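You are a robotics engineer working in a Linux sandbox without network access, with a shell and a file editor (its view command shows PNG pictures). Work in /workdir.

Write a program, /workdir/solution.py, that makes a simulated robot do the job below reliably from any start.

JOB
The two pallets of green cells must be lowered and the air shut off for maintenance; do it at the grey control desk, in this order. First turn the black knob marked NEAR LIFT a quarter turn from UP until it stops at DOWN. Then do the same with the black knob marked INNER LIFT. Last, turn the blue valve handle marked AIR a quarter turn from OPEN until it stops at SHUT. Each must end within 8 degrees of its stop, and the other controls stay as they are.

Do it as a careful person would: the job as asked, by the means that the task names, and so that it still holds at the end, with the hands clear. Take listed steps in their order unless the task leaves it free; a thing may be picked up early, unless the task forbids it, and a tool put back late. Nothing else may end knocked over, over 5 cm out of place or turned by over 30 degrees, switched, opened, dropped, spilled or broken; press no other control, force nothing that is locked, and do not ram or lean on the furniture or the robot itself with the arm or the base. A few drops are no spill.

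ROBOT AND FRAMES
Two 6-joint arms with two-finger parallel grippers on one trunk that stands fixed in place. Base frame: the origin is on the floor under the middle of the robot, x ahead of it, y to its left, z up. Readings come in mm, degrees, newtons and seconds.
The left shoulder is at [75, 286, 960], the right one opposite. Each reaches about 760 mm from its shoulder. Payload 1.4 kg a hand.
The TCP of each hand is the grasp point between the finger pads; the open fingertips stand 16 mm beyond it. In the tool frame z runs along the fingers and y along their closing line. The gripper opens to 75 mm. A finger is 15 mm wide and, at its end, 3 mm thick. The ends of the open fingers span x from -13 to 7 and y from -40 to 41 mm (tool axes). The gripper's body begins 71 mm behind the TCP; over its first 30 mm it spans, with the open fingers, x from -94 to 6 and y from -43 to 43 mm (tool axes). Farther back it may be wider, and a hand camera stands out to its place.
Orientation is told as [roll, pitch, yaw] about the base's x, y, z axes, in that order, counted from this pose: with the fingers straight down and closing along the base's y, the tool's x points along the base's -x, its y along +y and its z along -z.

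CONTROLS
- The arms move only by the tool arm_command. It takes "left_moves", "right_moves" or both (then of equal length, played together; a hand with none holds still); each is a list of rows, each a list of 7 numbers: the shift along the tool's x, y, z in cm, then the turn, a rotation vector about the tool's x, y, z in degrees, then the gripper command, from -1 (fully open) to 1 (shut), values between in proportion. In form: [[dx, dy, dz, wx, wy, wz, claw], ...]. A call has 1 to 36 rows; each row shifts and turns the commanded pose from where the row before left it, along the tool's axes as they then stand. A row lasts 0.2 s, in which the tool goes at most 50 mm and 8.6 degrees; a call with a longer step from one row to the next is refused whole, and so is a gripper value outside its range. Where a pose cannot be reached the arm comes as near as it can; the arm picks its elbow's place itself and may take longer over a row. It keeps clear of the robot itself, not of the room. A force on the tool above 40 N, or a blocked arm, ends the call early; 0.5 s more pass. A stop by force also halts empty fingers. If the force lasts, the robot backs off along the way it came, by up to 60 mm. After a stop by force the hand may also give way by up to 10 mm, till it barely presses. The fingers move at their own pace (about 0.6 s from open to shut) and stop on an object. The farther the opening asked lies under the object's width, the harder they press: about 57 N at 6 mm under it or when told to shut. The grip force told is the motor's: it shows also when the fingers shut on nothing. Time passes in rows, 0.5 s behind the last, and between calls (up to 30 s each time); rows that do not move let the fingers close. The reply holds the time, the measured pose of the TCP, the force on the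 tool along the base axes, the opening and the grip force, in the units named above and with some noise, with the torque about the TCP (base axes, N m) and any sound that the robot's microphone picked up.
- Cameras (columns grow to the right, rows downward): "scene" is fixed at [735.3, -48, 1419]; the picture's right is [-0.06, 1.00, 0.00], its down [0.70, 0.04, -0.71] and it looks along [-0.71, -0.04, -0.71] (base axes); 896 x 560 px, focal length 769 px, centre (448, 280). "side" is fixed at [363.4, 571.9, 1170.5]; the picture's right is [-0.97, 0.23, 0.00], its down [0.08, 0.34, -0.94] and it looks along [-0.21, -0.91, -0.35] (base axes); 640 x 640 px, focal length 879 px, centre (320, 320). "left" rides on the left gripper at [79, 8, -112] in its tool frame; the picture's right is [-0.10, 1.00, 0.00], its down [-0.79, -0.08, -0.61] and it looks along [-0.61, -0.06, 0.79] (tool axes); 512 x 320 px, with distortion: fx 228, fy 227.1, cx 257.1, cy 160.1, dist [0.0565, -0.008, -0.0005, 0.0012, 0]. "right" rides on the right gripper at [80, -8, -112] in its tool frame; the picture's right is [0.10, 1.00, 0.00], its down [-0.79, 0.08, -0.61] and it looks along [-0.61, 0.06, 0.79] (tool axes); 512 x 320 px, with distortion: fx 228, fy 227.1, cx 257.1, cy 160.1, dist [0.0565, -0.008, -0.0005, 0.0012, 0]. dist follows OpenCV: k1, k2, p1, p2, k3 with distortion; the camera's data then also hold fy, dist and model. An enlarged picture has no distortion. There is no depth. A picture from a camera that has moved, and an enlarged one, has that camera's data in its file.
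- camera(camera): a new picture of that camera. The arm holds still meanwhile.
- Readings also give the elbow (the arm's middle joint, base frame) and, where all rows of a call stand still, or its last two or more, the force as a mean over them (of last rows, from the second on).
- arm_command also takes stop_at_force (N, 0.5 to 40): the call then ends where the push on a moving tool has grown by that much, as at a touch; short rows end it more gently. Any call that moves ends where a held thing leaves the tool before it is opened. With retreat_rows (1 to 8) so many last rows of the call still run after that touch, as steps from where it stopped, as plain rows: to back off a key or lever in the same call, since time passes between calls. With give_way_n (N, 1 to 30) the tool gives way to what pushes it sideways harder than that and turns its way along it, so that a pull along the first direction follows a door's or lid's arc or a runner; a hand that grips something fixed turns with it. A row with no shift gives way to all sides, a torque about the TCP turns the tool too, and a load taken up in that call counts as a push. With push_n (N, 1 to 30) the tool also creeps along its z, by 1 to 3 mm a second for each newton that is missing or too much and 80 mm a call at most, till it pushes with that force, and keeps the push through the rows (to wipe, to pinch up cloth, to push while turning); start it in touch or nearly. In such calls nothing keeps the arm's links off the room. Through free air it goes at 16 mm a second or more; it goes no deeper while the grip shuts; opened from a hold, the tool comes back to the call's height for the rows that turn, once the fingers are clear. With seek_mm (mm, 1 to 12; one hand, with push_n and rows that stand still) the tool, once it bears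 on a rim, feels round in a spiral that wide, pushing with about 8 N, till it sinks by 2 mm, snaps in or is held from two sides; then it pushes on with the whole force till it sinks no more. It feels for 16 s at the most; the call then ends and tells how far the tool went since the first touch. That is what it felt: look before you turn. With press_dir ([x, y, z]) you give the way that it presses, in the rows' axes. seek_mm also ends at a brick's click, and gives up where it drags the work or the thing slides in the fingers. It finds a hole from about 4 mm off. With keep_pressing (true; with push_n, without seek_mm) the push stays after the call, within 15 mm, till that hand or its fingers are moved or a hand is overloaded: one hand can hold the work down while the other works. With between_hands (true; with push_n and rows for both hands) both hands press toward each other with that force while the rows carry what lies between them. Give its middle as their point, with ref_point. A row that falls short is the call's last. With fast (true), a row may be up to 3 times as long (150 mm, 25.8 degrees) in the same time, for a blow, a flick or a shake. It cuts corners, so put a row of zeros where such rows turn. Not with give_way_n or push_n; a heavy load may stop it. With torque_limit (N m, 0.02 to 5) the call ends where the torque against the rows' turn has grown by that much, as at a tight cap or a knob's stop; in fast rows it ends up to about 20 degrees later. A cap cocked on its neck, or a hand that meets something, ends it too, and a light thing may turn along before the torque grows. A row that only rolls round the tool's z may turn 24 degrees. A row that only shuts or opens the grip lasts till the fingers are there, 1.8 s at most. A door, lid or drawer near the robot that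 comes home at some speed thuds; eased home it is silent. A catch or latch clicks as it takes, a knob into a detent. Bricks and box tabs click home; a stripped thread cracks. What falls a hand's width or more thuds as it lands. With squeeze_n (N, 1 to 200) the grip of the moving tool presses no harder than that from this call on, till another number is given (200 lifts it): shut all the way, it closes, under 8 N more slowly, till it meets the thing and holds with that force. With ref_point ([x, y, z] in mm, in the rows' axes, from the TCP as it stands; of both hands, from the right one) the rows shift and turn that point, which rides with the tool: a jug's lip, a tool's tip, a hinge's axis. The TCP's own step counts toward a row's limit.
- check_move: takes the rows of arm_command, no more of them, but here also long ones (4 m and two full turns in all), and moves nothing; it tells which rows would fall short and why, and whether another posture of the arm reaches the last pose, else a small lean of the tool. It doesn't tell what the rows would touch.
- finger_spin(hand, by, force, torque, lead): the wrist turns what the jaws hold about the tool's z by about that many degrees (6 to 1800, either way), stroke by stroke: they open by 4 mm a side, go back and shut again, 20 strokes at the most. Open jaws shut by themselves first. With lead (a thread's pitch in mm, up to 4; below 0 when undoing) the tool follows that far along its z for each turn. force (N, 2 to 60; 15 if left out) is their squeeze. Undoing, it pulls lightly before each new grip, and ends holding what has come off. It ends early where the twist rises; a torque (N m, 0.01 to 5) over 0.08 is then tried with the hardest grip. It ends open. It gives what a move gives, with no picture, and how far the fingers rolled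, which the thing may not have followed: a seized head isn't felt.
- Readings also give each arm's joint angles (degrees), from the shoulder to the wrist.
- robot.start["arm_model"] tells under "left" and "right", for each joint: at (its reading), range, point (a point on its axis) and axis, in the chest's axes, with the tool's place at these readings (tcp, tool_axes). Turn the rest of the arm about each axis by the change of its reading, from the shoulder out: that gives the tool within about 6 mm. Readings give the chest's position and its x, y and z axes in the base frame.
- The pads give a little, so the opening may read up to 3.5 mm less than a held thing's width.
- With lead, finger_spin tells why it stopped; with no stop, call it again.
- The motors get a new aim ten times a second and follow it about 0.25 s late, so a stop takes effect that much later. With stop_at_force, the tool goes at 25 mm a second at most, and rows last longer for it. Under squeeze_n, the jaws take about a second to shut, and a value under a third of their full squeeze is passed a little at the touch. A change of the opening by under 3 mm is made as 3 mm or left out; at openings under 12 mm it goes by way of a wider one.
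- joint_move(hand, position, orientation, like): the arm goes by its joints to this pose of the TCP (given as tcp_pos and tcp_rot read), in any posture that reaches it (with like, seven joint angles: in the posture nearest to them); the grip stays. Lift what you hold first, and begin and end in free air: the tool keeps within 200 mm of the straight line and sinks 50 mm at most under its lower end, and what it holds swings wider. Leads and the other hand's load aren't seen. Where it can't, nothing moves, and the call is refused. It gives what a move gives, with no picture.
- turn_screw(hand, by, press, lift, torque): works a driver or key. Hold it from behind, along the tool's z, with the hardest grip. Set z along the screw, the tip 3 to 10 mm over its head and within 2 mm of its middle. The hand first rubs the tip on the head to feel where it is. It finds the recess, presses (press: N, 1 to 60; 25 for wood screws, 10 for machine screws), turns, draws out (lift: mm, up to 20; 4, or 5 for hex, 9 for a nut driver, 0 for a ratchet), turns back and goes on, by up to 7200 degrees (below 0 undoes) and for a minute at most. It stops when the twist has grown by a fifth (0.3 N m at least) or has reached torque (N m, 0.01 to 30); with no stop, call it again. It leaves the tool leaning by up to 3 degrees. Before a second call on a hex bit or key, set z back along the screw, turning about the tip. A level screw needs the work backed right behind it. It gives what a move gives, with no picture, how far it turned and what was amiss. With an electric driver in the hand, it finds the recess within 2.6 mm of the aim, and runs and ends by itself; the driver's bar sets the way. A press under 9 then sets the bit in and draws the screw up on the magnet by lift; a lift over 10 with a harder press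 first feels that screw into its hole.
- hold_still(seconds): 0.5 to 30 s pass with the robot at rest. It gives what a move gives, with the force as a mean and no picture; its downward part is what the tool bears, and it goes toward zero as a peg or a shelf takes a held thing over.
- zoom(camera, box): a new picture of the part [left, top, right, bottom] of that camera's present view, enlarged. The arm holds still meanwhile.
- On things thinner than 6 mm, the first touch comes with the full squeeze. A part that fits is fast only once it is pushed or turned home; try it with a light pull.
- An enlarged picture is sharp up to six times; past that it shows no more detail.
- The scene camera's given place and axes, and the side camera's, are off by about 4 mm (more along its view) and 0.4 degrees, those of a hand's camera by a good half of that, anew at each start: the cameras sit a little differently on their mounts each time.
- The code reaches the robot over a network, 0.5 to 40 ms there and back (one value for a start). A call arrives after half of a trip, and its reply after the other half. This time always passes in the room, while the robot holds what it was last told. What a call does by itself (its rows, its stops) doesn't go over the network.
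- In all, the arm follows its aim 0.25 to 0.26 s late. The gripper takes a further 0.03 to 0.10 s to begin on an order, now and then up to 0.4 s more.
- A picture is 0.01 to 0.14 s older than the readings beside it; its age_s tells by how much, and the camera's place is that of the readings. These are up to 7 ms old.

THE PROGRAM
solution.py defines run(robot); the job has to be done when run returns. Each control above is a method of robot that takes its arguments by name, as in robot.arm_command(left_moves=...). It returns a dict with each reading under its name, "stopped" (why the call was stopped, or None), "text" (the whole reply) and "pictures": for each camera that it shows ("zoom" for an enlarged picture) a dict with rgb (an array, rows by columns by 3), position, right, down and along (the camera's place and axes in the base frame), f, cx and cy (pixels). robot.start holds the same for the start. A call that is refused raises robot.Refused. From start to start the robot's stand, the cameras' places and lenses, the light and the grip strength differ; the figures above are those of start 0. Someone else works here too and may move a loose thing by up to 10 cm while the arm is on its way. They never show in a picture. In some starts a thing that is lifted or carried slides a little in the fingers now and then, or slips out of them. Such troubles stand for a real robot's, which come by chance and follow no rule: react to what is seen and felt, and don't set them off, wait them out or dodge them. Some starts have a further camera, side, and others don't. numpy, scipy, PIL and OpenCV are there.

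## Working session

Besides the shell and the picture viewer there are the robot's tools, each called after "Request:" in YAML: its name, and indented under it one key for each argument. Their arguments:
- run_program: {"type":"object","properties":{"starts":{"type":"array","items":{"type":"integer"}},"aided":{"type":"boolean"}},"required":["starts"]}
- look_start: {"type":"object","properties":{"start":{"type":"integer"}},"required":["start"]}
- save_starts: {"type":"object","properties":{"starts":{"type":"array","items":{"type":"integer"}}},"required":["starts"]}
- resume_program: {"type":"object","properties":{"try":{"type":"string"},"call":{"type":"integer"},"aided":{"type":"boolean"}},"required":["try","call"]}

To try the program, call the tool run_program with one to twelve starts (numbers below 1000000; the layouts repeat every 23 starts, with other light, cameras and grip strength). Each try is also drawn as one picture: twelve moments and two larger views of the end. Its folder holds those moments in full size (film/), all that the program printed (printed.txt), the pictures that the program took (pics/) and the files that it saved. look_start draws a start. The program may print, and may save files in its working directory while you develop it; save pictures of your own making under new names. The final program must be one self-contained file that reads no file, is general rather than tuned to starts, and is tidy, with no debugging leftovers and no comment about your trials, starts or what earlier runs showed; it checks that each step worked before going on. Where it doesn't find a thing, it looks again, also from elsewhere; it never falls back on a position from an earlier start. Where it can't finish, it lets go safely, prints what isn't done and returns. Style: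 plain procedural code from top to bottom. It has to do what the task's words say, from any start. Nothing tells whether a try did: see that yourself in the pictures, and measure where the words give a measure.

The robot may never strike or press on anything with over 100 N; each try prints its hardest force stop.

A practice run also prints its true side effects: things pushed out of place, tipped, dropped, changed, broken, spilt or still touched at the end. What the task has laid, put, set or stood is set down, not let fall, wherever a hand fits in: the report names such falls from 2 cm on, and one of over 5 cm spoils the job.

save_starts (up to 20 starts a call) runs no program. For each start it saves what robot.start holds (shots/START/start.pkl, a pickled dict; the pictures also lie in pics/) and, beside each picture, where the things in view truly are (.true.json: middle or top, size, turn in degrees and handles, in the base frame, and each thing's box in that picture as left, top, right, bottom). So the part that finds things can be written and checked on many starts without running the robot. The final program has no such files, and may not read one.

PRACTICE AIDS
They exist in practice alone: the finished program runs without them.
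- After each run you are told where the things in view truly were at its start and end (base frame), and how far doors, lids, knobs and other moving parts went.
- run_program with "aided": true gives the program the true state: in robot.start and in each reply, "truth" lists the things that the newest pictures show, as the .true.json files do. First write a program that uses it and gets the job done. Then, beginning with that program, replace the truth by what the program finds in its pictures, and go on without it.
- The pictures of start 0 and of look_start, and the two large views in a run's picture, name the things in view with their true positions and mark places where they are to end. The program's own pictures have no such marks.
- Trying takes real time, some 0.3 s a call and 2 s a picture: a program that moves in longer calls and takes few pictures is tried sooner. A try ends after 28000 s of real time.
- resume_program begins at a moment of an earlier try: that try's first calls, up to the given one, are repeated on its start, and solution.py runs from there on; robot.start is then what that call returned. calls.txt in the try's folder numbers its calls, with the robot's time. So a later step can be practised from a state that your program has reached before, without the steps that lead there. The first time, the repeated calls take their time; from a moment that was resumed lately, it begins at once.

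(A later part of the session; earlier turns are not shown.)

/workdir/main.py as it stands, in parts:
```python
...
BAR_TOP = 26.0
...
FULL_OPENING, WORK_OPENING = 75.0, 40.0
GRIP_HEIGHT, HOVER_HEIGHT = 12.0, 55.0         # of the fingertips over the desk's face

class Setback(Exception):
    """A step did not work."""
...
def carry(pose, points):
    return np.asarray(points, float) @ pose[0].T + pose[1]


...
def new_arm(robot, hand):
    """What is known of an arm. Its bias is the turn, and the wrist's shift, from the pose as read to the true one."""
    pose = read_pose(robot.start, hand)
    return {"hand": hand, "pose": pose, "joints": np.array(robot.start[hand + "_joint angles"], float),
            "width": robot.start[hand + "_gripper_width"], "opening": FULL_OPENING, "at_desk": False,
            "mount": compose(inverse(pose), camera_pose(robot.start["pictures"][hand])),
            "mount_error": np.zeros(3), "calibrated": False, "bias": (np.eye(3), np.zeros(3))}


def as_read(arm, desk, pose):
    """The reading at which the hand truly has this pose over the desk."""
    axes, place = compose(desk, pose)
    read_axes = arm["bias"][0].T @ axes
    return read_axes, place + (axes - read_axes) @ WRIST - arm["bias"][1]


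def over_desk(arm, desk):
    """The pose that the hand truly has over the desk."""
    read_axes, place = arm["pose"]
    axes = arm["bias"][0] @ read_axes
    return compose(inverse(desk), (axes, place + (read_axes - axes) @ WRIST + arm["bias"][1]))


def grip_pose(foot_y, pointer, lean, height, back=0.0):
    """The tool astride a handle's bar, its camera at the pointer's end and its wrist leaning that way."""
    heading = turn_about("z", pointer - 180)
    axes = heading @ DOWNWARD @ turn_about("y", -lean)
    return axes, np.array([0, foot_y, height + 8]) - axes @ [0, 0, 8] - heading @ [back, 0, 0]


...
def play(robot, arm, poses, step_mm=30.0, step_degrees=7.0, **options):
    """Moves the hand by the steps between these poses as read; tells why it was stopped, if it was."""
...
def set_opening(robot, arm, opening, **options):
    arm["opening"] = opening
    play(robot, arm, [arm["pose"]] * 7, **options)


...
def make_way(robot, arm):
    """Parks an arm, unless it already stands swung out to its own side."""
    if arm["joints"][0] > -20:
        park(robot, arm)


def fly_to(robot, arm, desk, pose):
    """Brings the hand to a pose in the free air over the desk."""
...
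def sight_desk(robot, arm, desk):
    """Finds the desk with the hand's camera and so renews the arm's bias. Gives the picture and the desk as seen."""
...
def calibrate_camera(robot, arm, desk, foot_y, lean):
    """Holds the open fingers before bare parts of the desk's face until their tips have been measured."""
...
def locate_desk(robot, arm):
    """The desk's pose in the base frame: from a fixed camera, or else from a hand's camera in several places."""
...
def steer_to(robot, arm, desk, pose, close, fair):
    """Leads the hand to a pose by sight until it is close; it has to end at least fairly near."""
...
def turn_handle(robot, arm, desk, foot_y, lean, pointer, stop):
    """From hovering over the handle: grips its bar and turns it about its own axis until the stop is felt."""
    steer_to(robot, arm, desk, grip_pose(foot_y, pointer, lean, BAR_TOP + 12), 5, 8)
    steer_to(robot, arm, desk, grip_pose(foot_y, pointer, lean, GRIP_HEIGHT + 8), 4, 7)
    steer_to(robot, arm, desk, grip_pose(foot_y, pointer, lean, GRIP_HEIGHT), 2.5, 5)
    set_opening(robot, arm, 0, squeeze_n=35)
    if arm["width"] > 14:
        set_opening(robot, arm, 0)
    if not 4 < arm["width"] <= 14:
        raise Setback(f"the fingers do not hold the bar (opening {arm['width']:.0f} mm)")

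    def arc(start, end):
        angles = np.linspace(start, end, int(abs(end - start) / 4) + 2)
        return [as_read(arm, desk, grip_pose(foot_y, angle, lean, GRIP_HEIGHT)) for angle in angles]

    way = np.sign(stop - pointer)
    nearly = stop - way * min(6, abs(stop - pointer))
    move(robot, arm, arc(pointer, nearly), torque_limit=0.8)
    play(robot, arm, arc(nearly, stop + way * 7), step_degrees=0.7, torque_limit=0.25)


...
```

View /tmp/a.png

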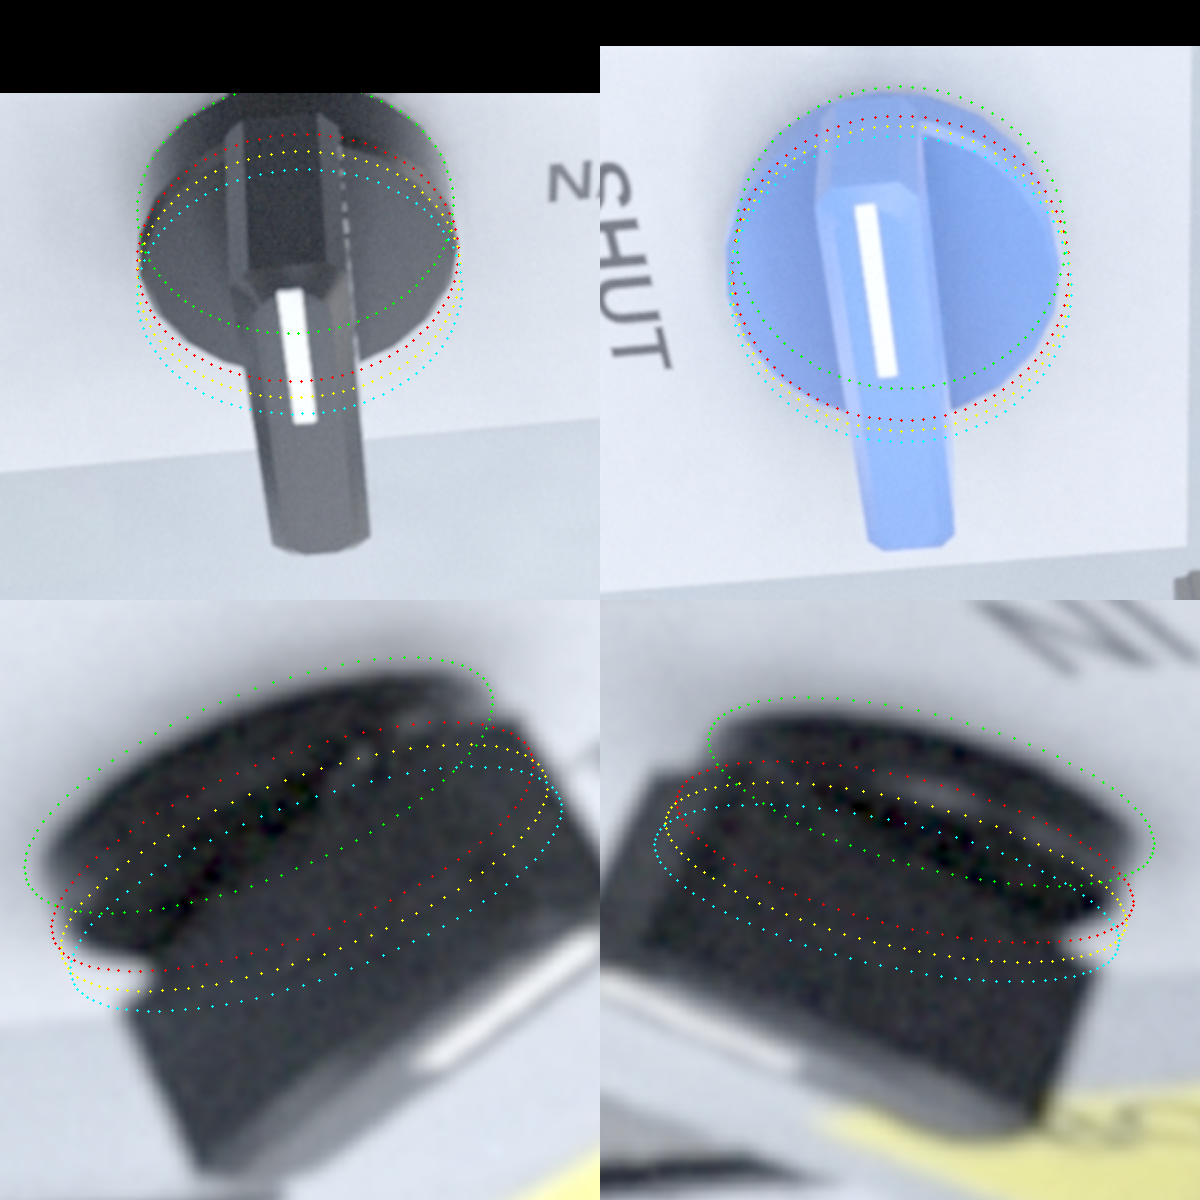

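```bash
cd /workdir && python3 - <<'E'
s=open('main.py').read()
s=s.replace("GRIP_HEIGHT, HOVER_HEIGHT = 12.0, 55.0 ","GRIP_HEIGHT, HOVER_HEIGHT = 15.0, 55.0 ")
s=s.replace('''"mount_error": np.zeros(3), "calibrated": False, "bias": (np.eye(3), np.zeros(3))}''',
'''"mount_error": np.zeros(3), "calibrated": False, "bias": (np.eye(3), np.zeros(3)),
            "grip_height": GRIP_HEIGHT}''')
old=s[s.index("    steer_to(robot, arm, desk, grip_pose(foot_y, pointer, lean, BAR_TOP + 12), 5, 8)"):s.index("    way = np.sign(stop - pointer)")]
new='''    height = arm["grip_height"]
    steer_to(robot, arm, desk, grip_pose(foot_y, pointer, lean, BAR_TOP + 12), 5, 8)
    steer_to(robot, arm, desk, grip_pose(foot_y, pointer, lean, height + 8), 4, 7)
    steer_to(robot, arm, desk, grip_pose(foot_y, pointer, lean, height), 2.5, 5)
    set_opening(robot, arm, 0, squeeze_n=35)
    if arm["width"] > 14:
        set_opening(robot, arm, 0)
    if not 4 < arm["width"] <= 14:
        arm["grip_height"] += 3 if arm["width"] > 14 else -3    # wide: on the handle's round foot; shut: over its top
        raise Setback(f"the fingers do not hold the bar (opening {arm['width']:.0f} mm)")

    def arc(start, end):
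        angles = np.linspace(start, end, int(abs(end - start) / 4) + 2)
        return [as_read(arm, desk, grip_pose(foot_y, angle, lean, height)) for angle in angles]

'''
s=s.replace(old,new)
open('main.py','w').write(s)
E
cat main.py trace.py > solution.py; python3 -c "import ast;ast.parse(open('solution.py').read())"
```

```text
(no output)
```

Request:
run_program:
  starts: [4,11,16,19,54,1,2,3]

```text
start 4: the program ran to its end; ended at 106 s after 81 calls; force stops 0; side effects: none; picture: runs/010_start4/film.png
truly, at the start (base frame, mm): near lift switch middle [365.0, -135.0, 812.0], turned to 0.0 degrees (shut 0.0, open 90.0); inner lift switch middle [365.0, -20.0, 812.0], turned to 0.0 degrees (shut 0.0, open 90.0); air valve middle [365.0, 95.0, 811.0], turned to 90.0 degrees (shut 0.0, open 90.0); belt switch middle [365.0, -270.0, 812.0], turned to 0.0 degrees (shut -60.0, open 60.0); reset button middle [460.0, -195.0, 805.0], slid to -0.0 (shut 0.0, open 4.0); emergency stop button middle [460.0, -295.0, 835.0], slid to 0.0 (shut 0.0, open 8.0); main switch middle [460.0, 95.0, 811.0], turned to 90.0 degrees (shut 0.0, open 90.0)
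truly, at the end (base frame, mm): near lift switch middle [365.0, -135.0, 812.0], turned to 89.8 degrees (shut 0.0, open 90.0); inner lift switch middle [365.0, -20.0, 812.0], turned to 89.6 degrees (shut 0.0, open 90.0); air valve middle [365.0, 95.0, 811.0], turned to 0.4 degrees (shut 0.0, open 90.0); belt switch middle [365.0, -270.0, 812.0], turned to 0.0 degrees (shut -60.0, open 60.0); emergency stop button middle [460.0, -295.0, 835.0], slid to 0.0 (shut 0.0, open 8.0); reset button middle [460.0, -195.0, 805.0], slid to -0.0 (shut 0.0, open 4.0); main switch middle [460.0, 95.0, 811.0], turned to 90.0 degrees (shut 0.0, open 90.0)
truly, parts that move: near lift switch turns from 0 (shut) to 90 (open) degrees: 0 at the start, 0 to 89.8 on the way, 89.8 at the end; inner lift switch turns from 0 (shut) to 90 (open) degrees: 0 at the start, 0 to 89.6 on the way, 89.6 at the end; air valve turns from 0 (shut) to 90 (open) degrees: 90 at the start, 0.4 to 90 on the way, 0.4 at the end; belt switch turns from -60 (shut) to 60 (open) degrees: 0 at the start, 0 to 0 on the way, 0 at the end; reset button slides from 0 (shut) to 4 (open) mm: -0 at the start, -0 to -0 on the way, -0 at the end; emergency stop button slides from 0 (shut) to 8 (open) mm: 0 at the start, 0 to 0 on the way, 0 at the end; main switch turns from 0 (shut) to 90 (open) degrees: 90 at the start, 90 to 90 on the way, 90 at the end
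NEAR LIFT is at DOWN, 0.1 degrees from its stop.
INNER LIFT is at DOWN, 0.3 degrees from its stop.
AIR is at SHUT, 0.7 degrees from its stop.
Both lifts are down and the air is shut off.

start 11: the program ran to its end; ended at 97 s after 74 calls; force stops 0; side effects: none; picture: runs/010_start11/film.png
truly, at the start (base frame, mm): near lift switch middle [365.0, -85.0, 812.0], turned to 0.0 degrees (shut 0.0, open 90.0); inner lift switch middle [365.0, 30.0, 812.0], turned to 0.0 degrees (shut 0.0, open 90.0); air valve middle [365.0, 145.0, 811.0], turned to 90.0 degrees (shut 0.0, open 90.0); main switch middle [460.0, 145.0, 811.0], turned to 90.0 degrees (shut 0.0, open 90.0); reset button middle [460.0, -145.0, 805.0], slid to -0.0 (shut 0.0, open 4.0); belt switch middle [365.0, -220.0, 812.0], turned to 0.0 degrees (shut -60.0, open 60.0); emergency stop button middle [460.0, -245.0, 835.0], slid to 0.0 (shut 0.0, open 8.0)
truly, at the end (base frame, mm): near lift switch middle [365.0, -85.0, 812.0], turned to 89.6 degrees (shut 0.0, open 90.0); inner lift switch middle [365.0, 30.0, 812.0], turned to 89.5 degrees (shut 0.0, open 90.0); air valve middle [365.0, 145.0, 811.0], turned to 0.4 degrees (shut 0.0, open 90.0); belt switch middle [365.0, -220.0, 812.0], turned to 0.0 degrees (shut -60.0, open 60.0); main switch middle [460.0, 145.0, 811.0], turned to 90.0 degrees (shut 0.0, open 90.0); emergency stop button middle [460.0, -245.0, 835.0], slid to 0.0 (shut 0.0, open 8.0)
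truly, parts that move: near lift switch turns from 0 (shut) to 90 (open) degrees: 0 at the start, 0 to 89.6 on the way, 89.6 at the end; inner lift switch turns from 0 (shut) to 90 (open) degrees: 0 at the start, 0 to 89.5 on the way, 89.5 at the end; air valve turns from 0 (shut) to 90 (open) degrees: 90 at the start, 0.4 to 90 on the way, 0.4 at the end; main switch turns from 0 (shut) to 90 (open) degrees: 90 at the start, 90 to 90 on the way, 90 at the end; reset button slides from 0 (shut) to 4 (open) mm: -0 at the start, -0 to -0 on the way, -0 at the end; belt switch turns from -60 (shut) to 60 (open) degrees: 0 at the start, 0 to 0 on the way, 0 at the end; emergency stop button slides from 0 (shut) to 8 (open) mm: 0 at the start, 0 to 0 on the way, 0 at the end
NEAR LIFT is at DOWN, 1.0 degrees from its stop.
INNER LIFT is at DOWN, 0.8 degrees from its stop.
AIR is at SHUT, 0.4 degrees from its stop.
Both lifts are down and the air is shut off.

start 16: the program ran to its end; ended at 98 s after 74 calls; force stops 0; side effects: none; picture: runs/010_start16/film.png
truly, at the start (base frame, mm): near lift switch middle [365.0, -85.0, 812.0], turned to 0.0 degrees (shut 0.0, open 90.0); inner lift switch middle [365.0, 30.0, 812.0], turned to 0.0 degrees (shut 0.0, open 90.0); air valve middle [365.0, 145.0, 811.0], turned to 90.0 degrees (shut 0.0, open 90.0); main switch middle [460.0, 145.0, 811.0], turned to 90.0 degrees (shut 0.0, open 90.0); reset button middle [460.0, -145.0, 805.0], slid to -0.0 (shut 0.0, open 4.0); belt switch middle [365.0, -220.0, 812.0], turned to 0.0 degrees (shut -60.0, open 60.0); emergency stop button middle [460.0, -245.0, 835.0], slid to 0.0 (shut 0.0, open 8.0)
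truly, at the end (base frame, mm): near lift switch middle [365.0, -85.0, 812.0], turned to 89.5 degrees (shut 0.0, open 90.0); inner lift switch middle [365.0, 30.0, 812.0], turned to 89.6 degrees (shut 0.0, open 90.0); air valve middle [365.0, 145.0, 811.0], turned to 0.5 degrees (shut 0.0, open 90.0); belt switch middle [365.0, -220.0, 812.0], turned to 0.0 degrees (shut -60.0, open 60.0); emergency stop button middle [460.0, -245.0, 835.0], slid to 0.0 (shut 0.0, open 8.0); main switch middle [460.0, 145.0, 811.0], turned to 90.0 degrees (shut 0.0, open 90.0)
truly, parts that move: near lift switch turns from 0 (shut) to 90 (open) degrees: 0 at the start, 0 to 89.5 on the way, 89.5 at the end; inner lift switch turns from 0 (shut) to 90 (open) degrees: 0 at the start, 0 to 89.6 on the way, 89.6 at the end; air valve turns from 0 (shut) to 90 (open) degrees: 90 at the start, 0.5 to 90 on the way, 0.5 at the end; main switch turns from 0 (shut) to 90 (open) degrees: 90 at the start, 90 to 90 on the way, 90 at the end; reset button slides from 0 (shut) to 4 (open) mm: -0 at the start, -0 to -0 on the way, -0 at the end; belt switch turns from -60 (shut) to 60 (open) degrees: 0 at the start, 0 to 0 on the way, 0 at the end; emergency stop button slides from 0 (shut) to 8 (open) mm: 0 at the start, 0 to 0 on the way, 0 at the end
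NEAR LIFT is at DOWN, 0.6 degrees from its stop.
INNER LIFT is at DOWN, 0.5 degrees from its stop.
AIR is at SHUT, 0.6 degrees from its stop.
Both lifts are down and the air is shut off.

start 19: the program ran to its end; ended at 99 s after 74 calls; force stops 0; side effects: none; picture: runs/010_start19/film.png
truly, at the start (base frame, mm): near lift switch middle [365.0, -135.0, 812.0], turned to 0.0 degrees (shut 0.0, open 90.0); inner lift switch middle [365.0, -20.0, 812.0], turned to 0.0 degrees (shut 0.0, open 90.0); air valve middle [365.0, 95.0, 811.0], turned to 90.0 degrees (shut 0.0, open 90.0); main switch middle [460.0, 95.0, 811.0], turned to 90.0 degrees (shut 0.0, open 90.0); reset button middle [460.0, -195.0, 805.0], slid to -0.0 (shut 0.0, open 4.0); belt switch middle [365.0, -270.0, 812.0], turned to 0.0 degrees (shut -60.0, open 60.0); emergency stop button middle [460.0, -295.0, 835.0], slid to 0.0 (shut 0.0, open 8.0)
truly, at the end (base frame, mm): near lift switch middle [365.0, -135.0, 812.0], turned to 90.0 degrees (shut 0.0, open 90.0); inner lift switch middle [365.0, -20.0, 812.0], turned to 89.6 degrees (shut 0.0, open 90.0); air valve middle [365.0, 95.0, 811.0], turned to 0.4 degrees (shut 0.0, open 90.0); belt switch middle [365.0, -270.0, 812.0], turned to 0.0 degrees (shut -60.0, open 60.0); emergency stop button middle [460.0, -295.0, 835.0], slid to 0.0 (shut 0.0, open 8.0); main switch middle [460.0, 95.0, 811.0], turned to 90.0 degrees (shut 0.0, open 90.0)
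truly, parts that move: near lift switch turns from 0 (shut) to 90 (open) degrees: 0 at the start, 0 to 90 on the way, 90 at the end; inner lift switch turns from 0 (shut) to 90 (open) degrees: 0 at the start, 0 to 89.6 on the way, 89.6 at the end; air valve turns from 0 (shut) to 90 (open) degrees: 90 at the start, 0.4 to 90 on the way, 0.4 at the end; main switch turns from 0 (shut) to 90 (open) degrees: 90 at the start, 90 to 90 on the way, 90 at the end; reset button slides from 0 (shut) to 4 (open) mm: -0 at the start, -0 to -0 on the way, -0 at the end; belt switch turns from -60 (shut) to 60 (open) degrees: 0 at the start, 0 to 0 on the way, 0 at the end; emergency stop button slides from 0 (shut) to 8 (open) mm: 0 at the start, 0 to 0 on the way, 0 at the end
NEAR LIFT is at DOWN, 0.3 degrees from its stop.
INNER LIFT is at DOWN, 0.5 degrees from its stop.
AIR is at SHUT, 0.5 degrees from its stop.
Both lifts are down and the air is shut off.

start 54: the program ran to its end; ended at 95 s after 74 calls; force stops 0; side effects: none; picture: runs/010_start54/film.png
truly, at the start (base frame, mm): near lift switch middle [365.0, -85.0, 812.0], turned to 0.0 degrees (shut 0.0, open 90.0); inner lift switch middle [365.0, 30.0, 812.0], turned to 0.0 degrees (shut 0.0, open 90.0); air valve middle [365.0, 145.0, 811.0], turned to 90.0 degrees (shut 0.0, open 90.0); main switch middle [460.0, 145.0, 811.0], turned to 90.0 degrees (shut 0.0, open 90.0); reset button middle [460.0, -145.0, 805.0], slid to -0.0 (shut 0.0, open 4.0); belt switch middle [365.0, -220.0, 812.0], turned to 0.0 degrees (shut -60.0, open 60.0); emergency stop button middle [460.0, -245.0, 835.0], slid to 0.0 (shut 0.0, open 8.0); green battery cell middle [635.0, -819.0, 914.0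], turned 62.0 degrees
truly, at the end (base frame, mm): near lift switch middle [365.0, -85.0, 812.0], turned to 89.7 degrees (shut 0.0, open 90.0); inner lift switch middle [365.0, 30.0, 812.0], turned to 89.5 degrees (shut 0.0, open 90.0); air valve middle [365.0, 145.0, 811.0], turned to 0.4 degrees (shut 0.0, open 90.0); belt switch middle [365.0, -220.0, 812.0], turned to 0.0 degrees (shut -60.0, open 60.0); emergency stop button middle [460.0, -245.0, 835.0], slid to 0.0 (shut 0.0, open 8.0); main switch middle [460.0, 145.0, 811.0], turned to 90.0 degrees (shut 0.0, open 90.0)
truly, parts that move: near lift switch turns from 0 (shut) to 90 (open) degrees: 0 at the start, 0 to 89.7 on the way, 89.7 at the end; inner lift switch turns from 0 (shut) to 90 (open) degrees: 0 at the start, 0 to 89.5 on the way, 89.5 at the end; air valve turns from 0 (shut) to 90 (open) degrees: 90 at the start, 0.4 to 90 on the way, 0.4 at the end; main switch turns from 0 (shut) to 90 (open) degrees: 90 at the start, 90 to 90 on the way, 90 at the end; reset button slides from 0 (shut) to 4 (open) mm: -0 at the start, -0 to -0 on the way, -0 at the end; belt switch turns from -60 (shut) to 60 (open) degrees: 0 at the start, 0 to 0 on the way, 0 at the end; emergency stop button slides from 0 (shut) to 8 (open) mm: 0 at the start, 0 to 0 on the way, 0 at the end
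NEAR LIFT is at DOWN, 0.2 degrees from its stop.
INNER LIFT is at DOWN, 0.7 degrees from its stop.
AIR is at SHUT, 0.6 degrees from its stop.
Both lifts are down and the air is shut off.

start 1: the program ran to its end; ended at 102 s after 75 calls; force stops 0; side effects: none; picture: runs/010_start1/film.png
truly, at the start (base frame, mm): near lift switch middle [365.0, -135.0, 812.0], turned to 0.0 degrees (shut 0.0, open 90.0); inner lift switch middle [365.0, -20.0, 812.0], turned to 0.0 degrees (shut 0.0, open 90.0); air valve middle [365.0, 95.0, 811.0], turned to 90.0 degrees (shut 0.0, open 90.0); belt switch middle [365.0, -270.0, 812.0], turned to 0.0 degrees (shut -60.0, open 60.0); main switch middle [460.0, 95.0, 811.0], turned to 90.0 degrees (shut 0.0, open 90.0); reset button middle [460.0, -195.0, 805.0], slid to -0.0 (shut 0.0, open 4.0); emergency stop button middle [460.0, -295.0, 835.0], slid to 0.0 (shut 0.0, open 8.0)
truly, at the end (base frame, mm): near lift switch middle [365.0, -135.0, 812.0], turned to 90.0 degrees (shut 0.0, open 90.0); inner lift switch middle [365.0, -20.0, 812.0], turned to 89.6 degrees (shut 0.0, open 90.0); air valve middle [365.0, 95.0, 811.0], turned to 0.5 degrees (shut 0.0, open 90.0); belt switch middle [365.0, -270.0, 812.0], turned to 0.0 degrees (shut -60.0, open 60.0); emergency stop button middle [460.0, -295.0, 835.0], slid to 0.0 (shut 0.0, open 8.0); reset button middle [460.0, -195.0, 805.0], slid to -0.0 (shut 0.0, open 4.0); main switch middle [460.0, 95.0, 811.0], turned to 90.0 degrees (shut 0.0, open 90.0)
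truly, parts that move: near lift switch turns from 0 (shut) to 90 (open) degrees: 0 at the start, 0 to 90 on the way, 90 at the end; inner lift switch turns from 0 (shut) to 90 (open) degrees: 0 at the start, 0 to 89.6 on the way, 89.6 at the end; air valve turns from 0 (shut) to 90 (open) degrees: 90 at the start, 0.5 to 90 on the way, 0.5 at the end; belt switch turns from -60 (shut) to 60 (open) degrees: 0 at the start, 0 to 0 on the way, 0 at the end; main switch turns from 0 (shut) to 90 (open) degrees: 90 at the start, 90 to 90 on the way, 90 at the end; reset button slides from 0 (shut) to 4 (open) mm: -0 at the start, -0 to -0 on the way, -0 at the end; emergency stop button slides from 0 (shut) to 8 (open) mm: 0 at the start, 0 to 0 on the way, 0 at the end
NEAR LIFT is at DOWN, 0.0 degrees from its stop.
INNER LIFT is at DOWN, 0.7 degrees from its stop.
AIR is at SHUT, 0.5 degrees from its stop.
Both lifts are down and the air is shut off.

start 2: the program ran to its end; ended at 102 s after 75 calls; force stops 0; side effects: none; picture: runs/010_start2/film.png
truly, at the start (base frame, mm): near lift switch middle [365.0, -85.0, 812.0], turned to 0.0 degrees (shut 0.0, open 90.0); inner lift switch middle [365.0, 30.0, 812.0], turned to 0.0 degrees (shut 0.0, open 90.0); air valve middle [365.0, 145.0, 811.0], turned to 90.0 degrees (shut 0.0, open 90.0); main switch middle [460.0, 145.0, 811.0], turned to 90.0 degrees (shut 0.0, open 90.0); belt switch middle [365.0, -220.0, 812.0], turned to 0.0 degrees (shut -60.0, open 60.0); reset button middle [460.0, -145.0, 805.0], slid to -0.0 (shut 0.0, open 4.0); emergency stop button middle [460.0, -245.0, 835.0], slid to 0.0 (shut 0.0, open 8.0)
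truly, at the end (base frame, mm): near lift switch middle [365.0, -85.0, 812.0], turned to 89.7 degrees (shut 0.0, open 90.0); inner lift switch middle [365.0, 30.0, 812.0], turned to 89.6 degrees (shut 0.0, open 90.0); air valve middle [365.0, 145.0, 811.0], turned to 0.3 degrees (shut 0.0, open 90.0); belt switch middle [365.0, -220.0, 812.0], turned to 0.0 degrees (shut -60.0, open 60.0); emergency stop button middle [460.0, -245.0, 835.0], slid to 0.0 (shut 0.0, open 8.0); reset button middle [460.0, -145.0, 805.0], slid to -0.0 (shut 0.0, open 4.0); main switch middle [460.0, 145.0, 811.0], turned to 90.0 degrees (shut 0.0, open 90.0)
truly, parts that move: near lift switch turns from 0 (shut) to 90 (open) degrees: 0 at the start, 0 to 89.7 on the way, 89.7 at the end; inner lift switch turns from 0 (shut) to 90 (open) degrees: 0 at the start, 0 to 89.6 on the way, 89.6 at the end; air valve turns from 0 (shut) to 90 (open) degrees: 90 at the start, 0.3 to 90 on the way, 0.3 at the end; main switch turns from 0 (shut) to 90 (open) degrees: 90 at the start, 90 to 90 on the way, 90 at the end; belt switch turns from -60 (shut) to 60 (open) degrees: 0 at the start, 0 to 0 on the way, 0 at the end; reset button slides from 0 (shut) to 4 (open) mm: -0 at the start, -0 to -0 on the way, -0 at the end; emergency stop button slides from 0 (shut) to 8 (open) mm: 0 at the start, 0 to 0 on the way, 0 at the end
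NEAR LIFT is at DOWN, 0.3 degrees from its stop.
INNER LIFT is at DOWN, 0.5 degrees from its stop.
AIR is at SHUT, 0.9 degrees from its stop.
Both lifts are down and the air is shut off.

start 3: the program ran to its end; ended at 125 s after 84 calls; force stops 0; side effects: none; picture: runs/010_start3/film.png
truly, at the start (base frame, mm): near lift switch middle [365.0, -185.0, 812.0], turned to 0.0 degrees (shut 0.0, open 90.0); inner lift switch middle [365.0, -70.0, 812.0], turned to 0.0 degrees (shut 0.0, open 90.0); air valve middle [365.0, 45.0, 811.0], turned to 90.0 degrees (shut 0.0, open 90.0); belt switch middle [365.0, -320.0, 812.0], turned to 0.0 degrees (shut -60.0, open 60.0); reset button middle [460.0, -245.0, 805.0], slid to -0.0 (shut 0.0, open 4.0); main switch middle [460.0, 45.0, 811.0], turned to 90.0 degrees (shut 0.0, open 90.0); emergency stop button middle [460.0, -345.0, 835.0], slid to 0.0 (shut 0.0, open 8.0)
truly, at the end (base frame, mm): near lift switch middle [365.0, -185.0, 812.0], turned to 89.6 degrees (shut 0.0, open 90.0); inner lift switch middle [365.0, -70.0, 812.0], turned to 89.6 degrees (shut 0.0, open 90.0); air valve middle [365.0, 45.0, 811.0], turned to 0.4 degrees (shut 0.0, open 90.0); belt switch middle [365.0, -320.0, 812.0], turned to 0.0 degrees (shut -60.0, open 60.0); emergency stop button middle [460.0, -345.0, 835.0], slid to 0.0 (shut 0.0, open 8.0); reset button middle [460.0, -245.0, 805.0], slid to -0.0 (shut 0.0, open 4.0)
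truly, parts that move: near lift switch turns from 0 (shut) to 90 (open) degrees: 0 at the start, 0 to 89.6 on the way, 89.6 at the end; inner lift switch turns from 0 (shut) to 90 (open) degrees: 0 at the start, 0 to 89.6 on the way, 89.6 at the end; air valve turns from 0 (shut) to 90 (open) degrees: 90 at the start, 0.4 to 90 on the way, 0.4 at the end; belt switch turns from -60 (shut) to 60 (open) degrees: 0 at the start, 0 to 0 on the way, 0 at the end; reset button slides from 0 (shut) to 4 (open) mm: -0 at the start, -0 to -0 on the way, -0 at the end; main switch turns from 0 (shut) to 90 (open) degrees: 90 at the start, 90 to 90 on the way, 90 at the end; emergency stop button slides from 0 (shut) to 8 (open) mm: 0 at the start, 0 to 0 on the way, 0 at the end
NEAR LIFT is at DOWN, 0.6 degrees from its stop.
INNER LIFT is at DOWN, 0.5 degrees from its stop.
AIR is at SHUT, 0.4 degrees from its stop.
Both lifts are down and the air is shut off.
```

```bash
cd /workdir && cat > summ.py <<'E'
import sys,re,glob,numpy as np
for d in sorted(glob.glob(f'runs/{sys.argv[1]}_*')):
    L=open(d+'/trace.txt').read().split('\n')
    n=[int(l.split()[1]) for l in L if l.startswith('  sight')]
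    F=[np.linalg.norm(eval(re.search(r'F (\[.*?\])',l).group(1))) for l in L if l.startswith('cmd')]
    T=[np.linalg.norm(eval(re.search(r'F \[.*?\] (\[.*?\])',l).group(1))) for l in L if l.startswith('cmd')]
    print(d,[l for l in L if l.startswith('desk')],'min inl',min(n),'Fmax %.0f Tmax %.2f'%(max(F),max(T)))
    print('   ',[l for l in L if l.startswith('mount')],[l[5:] for l in L if l.startswith('grip')])
    print('   ',[l[6:] for l in L if l.startswith('names')])
    for i,l in enumerate(L):
        if 'squeeze' in l: print('      ',L[i-1],'w',l.split(' w ')[1].split()[0], '| stop:', 'torque' in L[i+2].split(' q ')[1], 'click' in L[i+2] or 'click' in L[i+1])
    for l in L:
        if l.startswith('cmd') and not l.endswith(']  ') and 'torque grew' not in l: print('   !!',l)
E
python3 summ.py 010
```

```text
runs/010_start1 ['desk 462 [370.   93.9 798.9] [0.  0.  0.2]'] min inl 187 Fmax 14 Tmax 0.38
    ['mount True left [-1.2  2.2  7.5]'] ['-230 left 25', '-115 left 10', '0 left 10']
    ['0 [ 89.8  10.   -3.1 -21.5]', '-115 [12.8 79.8 53.6 15.5]', '-230 [ 2.7 40.2 74.7 18.3]']
         sight 307 [  -3.1 -229.5   28.7] [ -0.1 -24.8   0.2] bias [-2.   0.5 -0.3] [-0.9  2.8 -2.2] w 9.0 | stop: True True
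         sight 297 [  -1.3 -113.8   29.7] [ 0.1 -9.9  0.4] bias [-2.4 -0.2 -0.4] [-1.7  3.1 -0.6] w 9.0 | stop: True True
         sight 187 [ 0.8  1.1 31.5] [ -0.2 -10.2 -89.8] bias [-2.4 -0.8 -0.2] [0.2 3.3 0.9] w 9.0 | stop: True True
runs/010_start11 ['desk 493 [369.5 138.3 811. ] [0.  0.  0.1]'] min inl 189 Fmax 15 Tmax 0.54
    ['mount True left [-1.8  0.   1.5]'] ['-230 left 10', '-115 left 10', '0 left 10']
    ['0 [ 90.2   9.9  -2.6 -21.5]', '-115 [13.7 78.8 52.4 13.8]', '-230 [ 2.4 41.8 74.7 20.4]']
         sight 300 [  -1.1 -230.    29.1] [-0.  -9.7  0. ] bias [-1.7  0.3 -0.3] [ 0.2 -2.4 11.2] w 9.1 | stop: True True
         sight 316 [  -0.7 -114.5   30.4] [ 0.2 -9.9  0.5] bias [-1.9 -0.1 -0.2] [-0.7 -1.3 13.1] w 9.1 | stop: True True
         sight 189 [-1.   2.5 28.8] [ -0.3  -9.8 -89.9] bias [-2.3 -1.3  0. ] [-0.4  0.9 14.8] w 9.1 | stop: True True
runs/010_start16 ['desk 473 [365.  142.7 804.7] [ 0.   0.  -0.3]'] min inl 194 Fmax 12 Tmax 0.56
    ['mount True left [ 1.1 -2.2  2.4]'] ['-230 left 10', '-115 left 10', '0 left 10']
    ['0 [ 89.5  10.1  -4.1 -22.3]', '-115 [12.4 79.  53.  15.4]', '-230 [ 1.9 40.8 74.8 20.8]']
         sight 304 [  -1.7 -229.6   29.4] [ 0.2 -9.6 -0. ] bias [ 0.4 -0.3 -0.8] [-3.3 -1.7  3.8] w 9.0 | stop: True True
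         sight 311 [  -1.1 -113.4   29.7] [ 0.2 -9.8  0.5] bias [ 0.3 -0.2 -0.6] [-2.2 -0.2  5.2] w 9.0 | stop: True True
         sight 194 [ 0.7  2.3 30.7] [  0.1 -10.1 -89.8] bias [ 0.1 -0.4 -0.6] [-1.1 -2.   6.5] w 9.0 | stop: True True
runs/010_start19 ['desk 524 [365.7  93.  804.6] [0. 0. 0.]'] min inl 191 Fmax 13 Tmax 0.48
    ['mount True left [-3.1  0.2  7.1]'] ['-230 left 25', '-115 left 10', '0 left 10']
    ['0 [ 88.4  10.1  -4.  -20.7]', '-115 [12.7 80.  52.7 14.1]', '-230 [ 2.4 41.5 75.2 19.6]']
         sight 305 [  -3.3 -230.6   30.6] [ -0.  -24.9  -0.4] bias [-2.2 -2.7  1.4] [-17.7  -6.2   5.5] w 9.0 | stop: True True
         sight 297 [  -0.8 -114.1   30.2] [ 0.3 -9.7  0.5] bias [-1.2 -3.2  1.8] [-13.7  -4.9   7.6] w 9.0 | stop: True True
         sight 191 [ 0.5  1.1 29.9] [ -0.1 -10.2 -89.4] bias [-0.3 -3.5  1.7] [-13.3  -5.7   8.1] w 9.0 | stop: True True
runs/010_start2 ['desk 322 [370.2 146.5 804. ] [ 0.   0.  -0.2]'] min inl 161 Fmax 11 Tmax 0.55
    ['mount True left [ 0.7 -6.4  3.7]'] ['-230 left 15', '-115 left 10', '0 left 10']
    ['0 [ 88.6  11.   -4.6 -21.9]', '-115 [12.3 80.3 52.7 14.6]', '-230 [ 1.9 39.8 74.8 18.8]']
         sight 271 [  -1.2 -229.5   30.6] [ -0.1 -14.8  -0. ] bias [-1.5  1.6  2.2] [6.7 9.9 2.4] w 9.0 | stop: True True
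         sight 311 [  -1.3 -115.4   31.8] [ 0.4 -9.6  0. ] bias [-1.6  1.1  2.8] [ 6.  11.   3.7] w 9.0 | stop: True True
         sight 186 [-0.4  1.1 30.6] [ -0.5  -9.8 -89.4] bias [-1.4  0.9  3.1] [ 3.8 10.8  4.3] w 9.0 | stop: True True
runs/010_start3 ['desk 512 [370.5  39.  797.3] [0.  0.  0.4]'] min inl 200 Fmax 11 Tmax 0.55
    ['mount True right [ 1.6 -2.6  1.7]', 'mount True left [ 0.3 -3.7  0.9]'] ['-230 right -5', '-115 left 10', '0 left 10']
    ['0 [ 89.1  11.7  -3.8 -20.8]', '-115 [13.2 79.6 51.9 12.5]', '-230 [ 2.  41.5 74.7 18.9]']
         sight 321 [   1.5 -230.9   31. ] [0.  4.8 0.1] bias [ 1.6  1.1 -2.9] [ 10.7 -15.4  -1.1] w 9.1 | stop: True True
         sight 311 [  -1.1 -114.5   30.5] [ 0.1 -9.9 -0.1] bias [-0.9 -1.6  0.9] [-3.8 -7.  -3.9] w 9.1 | stop: True True
         sight 200 [-0.9  1.2 30.1] [ -0.3 -10.  -89.7] bias [-0.8 -2.1  1.4] [-3.8 -5.  -1.7] w 9.1 | stop: True True
runs/010_start4 ['desk 353 [369.   91.8 803. ] [ 0.   0.  -0.3]'] min inl 180 Fmax 13 Tmax 0.52
    ['mount True left [ 0.5 -0.9  1.9]'] ['-230 left 25', '-115 left 10', '0 left 10']
    ['0 [ 87.8  11.5  -5.1 -22.7]', '-115 [11.9 80.  52.5 14.5]', '-230 [ 1.8 39.7 74.4 18.8]']
         sight 297 [  -2.3 -229.8   32.5] [ -0.2 -24.9   0.3] bias [-0.5 -0.   1.4] [-1.2 -1.1  1. ] w 8.9 | stop: True True
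         sight 308 [  -3.5 -113.8   28.5] [ 0.3 -9.6  0.2] bias [-0.1 -0.1  2. ] [ 1.8 -0.3  3.1] w 9.1 | stop: True True
         sight 180 [ 0.8  3.5 31.7] [ -0.3  -9.7 -89.7] bias [-0.  -0.   2.1] [1.9 0.8 4.3] w 9.1 | stop: True True
runs/010_start54 ['desk 453 [366.1 145.3 801.4] [ 0.   0.  -0.2]'] min inl 214 Fmax 9 Tmax 0.51
    ['mount True left [-1.8 -3.5  2.3]'] ['-230 left 15', '-115 left 10', '0 left 10']
    ['0 [ 89.6  10.5  -3.9 -21.8]', '-115 [13.3 80.3 52.3 13.7]', '-230 [ 1.6 41.5 74.9 19.7]']
         sight 314 [  -1.7 -228.6   30. ] [  0.2 -14.8  -0. ] bias [-1.1 -3.5  0.7] [-16.   -3.    1.8] w 9.0 | stop: True True
         sight 323 [  -0.7 -114.2   31.5] [  0.1 -10.1   0.2] bias [-0.5 -3.7  0.6] [-15.2  -3.4   4.2] w 9.0 | stop: True True
         sight 214 [-0.2 -0.5 30.3] [  0.  -10.2 -89.9] bias [ 0.1 -3.5  0.7] [-11.8  -0.7   5. ] w 9.0 | stop: True True
```

View /workdir/runs/010_start3/film.png

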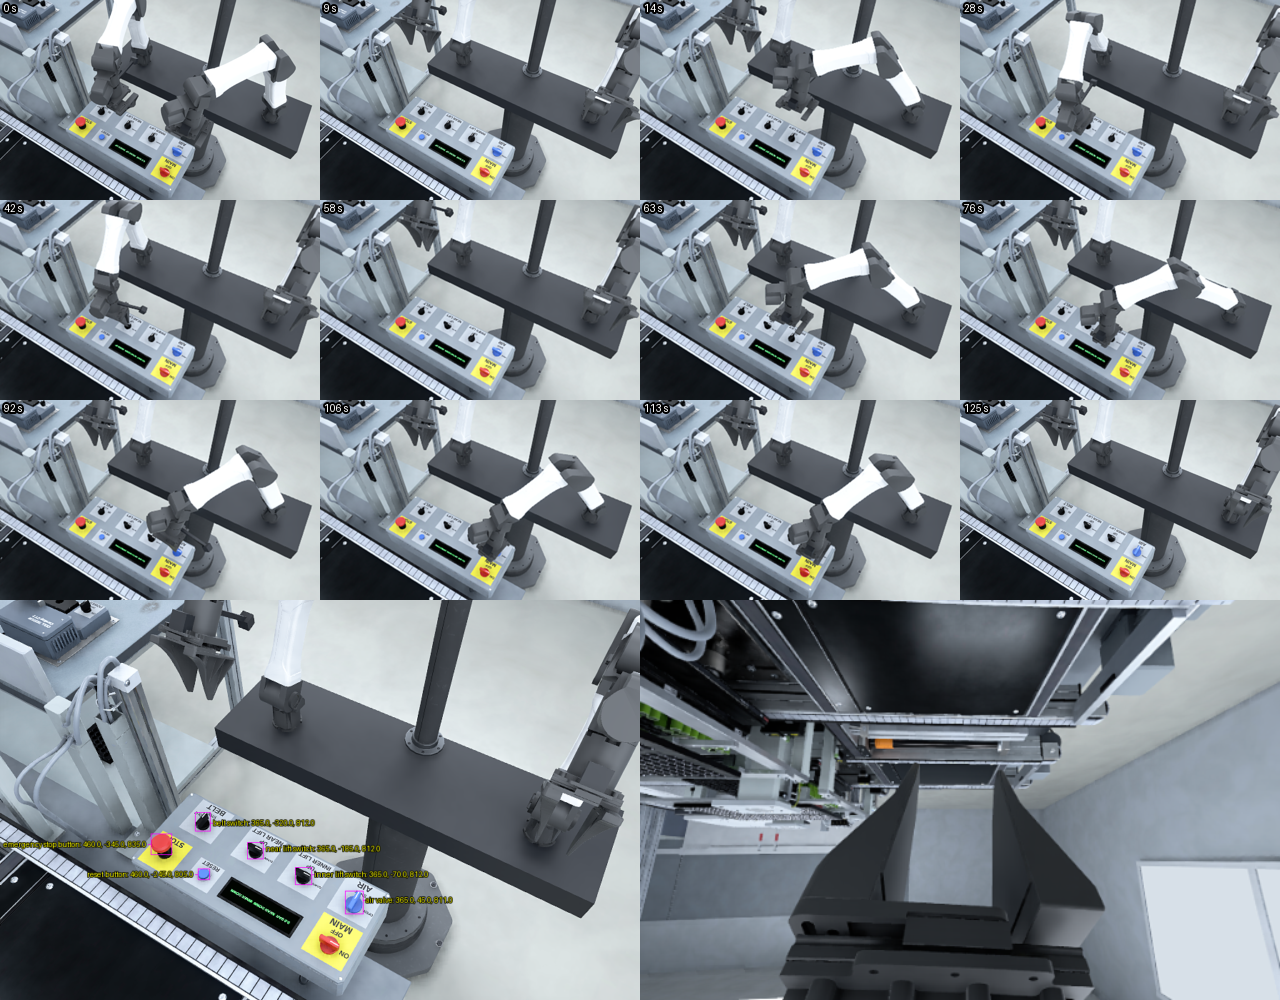

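View /workdir/runs/010_start54/film.png

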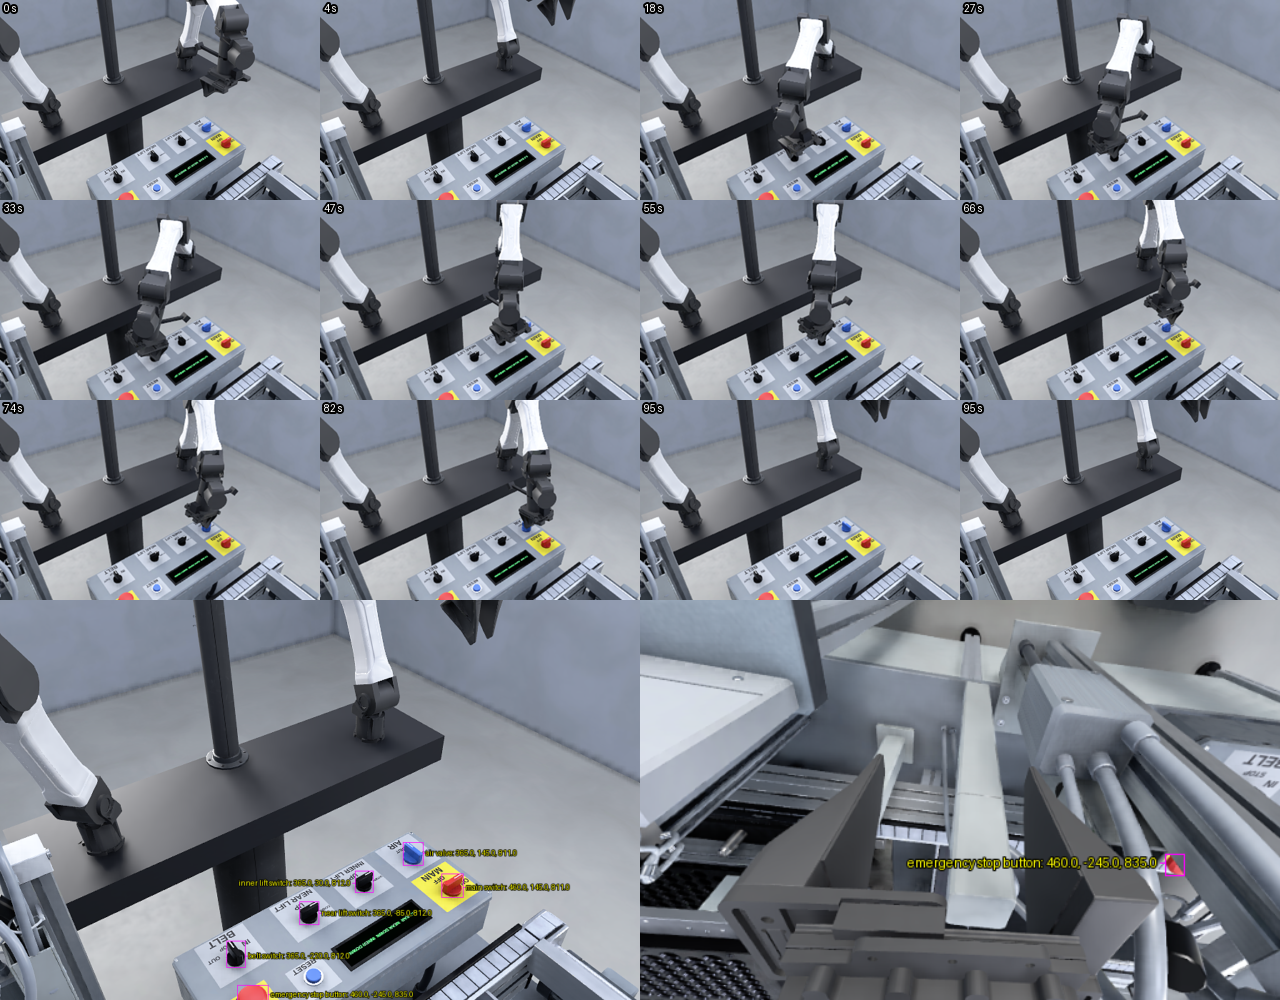

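```bash
cd /workdir && cat > probe.py <<'E'


def run(robot):
    arms = {hand: new_arm(robot, hand) for hand in ("left", "right")}
    for arm in arms.values():
        make_way(robot, arm)
    desk = locate_desk(robot, arms["left"])
    for hand, y, leans in (("left", -57, (3, 25)), ("right", -297, (0,))):
        arm = arms[hand]
        make_way(robot, arms["right" if hand == "left" else "left"])
        calibrate_camera(robot, arm, desk, -115 if hand == "left" else -230, 10 if hand == "left" else -5)
        print(hand, "mount", np.round(arm["mount_error"], 1))
        arm["opening"] = 25
        for lean in leans:
            fly_to(robot, arm, desk, grip_pose(y, 180, lean, 55, 10))
            sight_desk(robot, arm, desk)
            steer_to(robot, arm, desk, grip_pose(y, 180, lean, 30, 10), 4, 9)
            steer_to(robot, arm, desk, grip_pose(y, 180, lean, 12, 10), 4, 9)
            play(robot, arm, [arm["pose"]] * 20, push_n=5, keep_pressing=True)
            sight_desk(robot, arm, desk)
            t = over_desk(arm, desk)
            c = carry(t, [(x, s * 13.5, 16) for x in (-7.5, 7.5) for s in (-1, 1)])
            print(hand, "lean", lean, "tcp", np.round(t[1], 1), "corners", np.round(c[:, 2], 1))
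            axes, place = arm["pose"]
            play(robot, arm, [(axes, place), (axes, place + [0, 0, 60])], 12)
    for arm in arms.values():
        make_way(robot, arm)
E
cat main.py probe.py > solution.py
```

```text
(no output)
```

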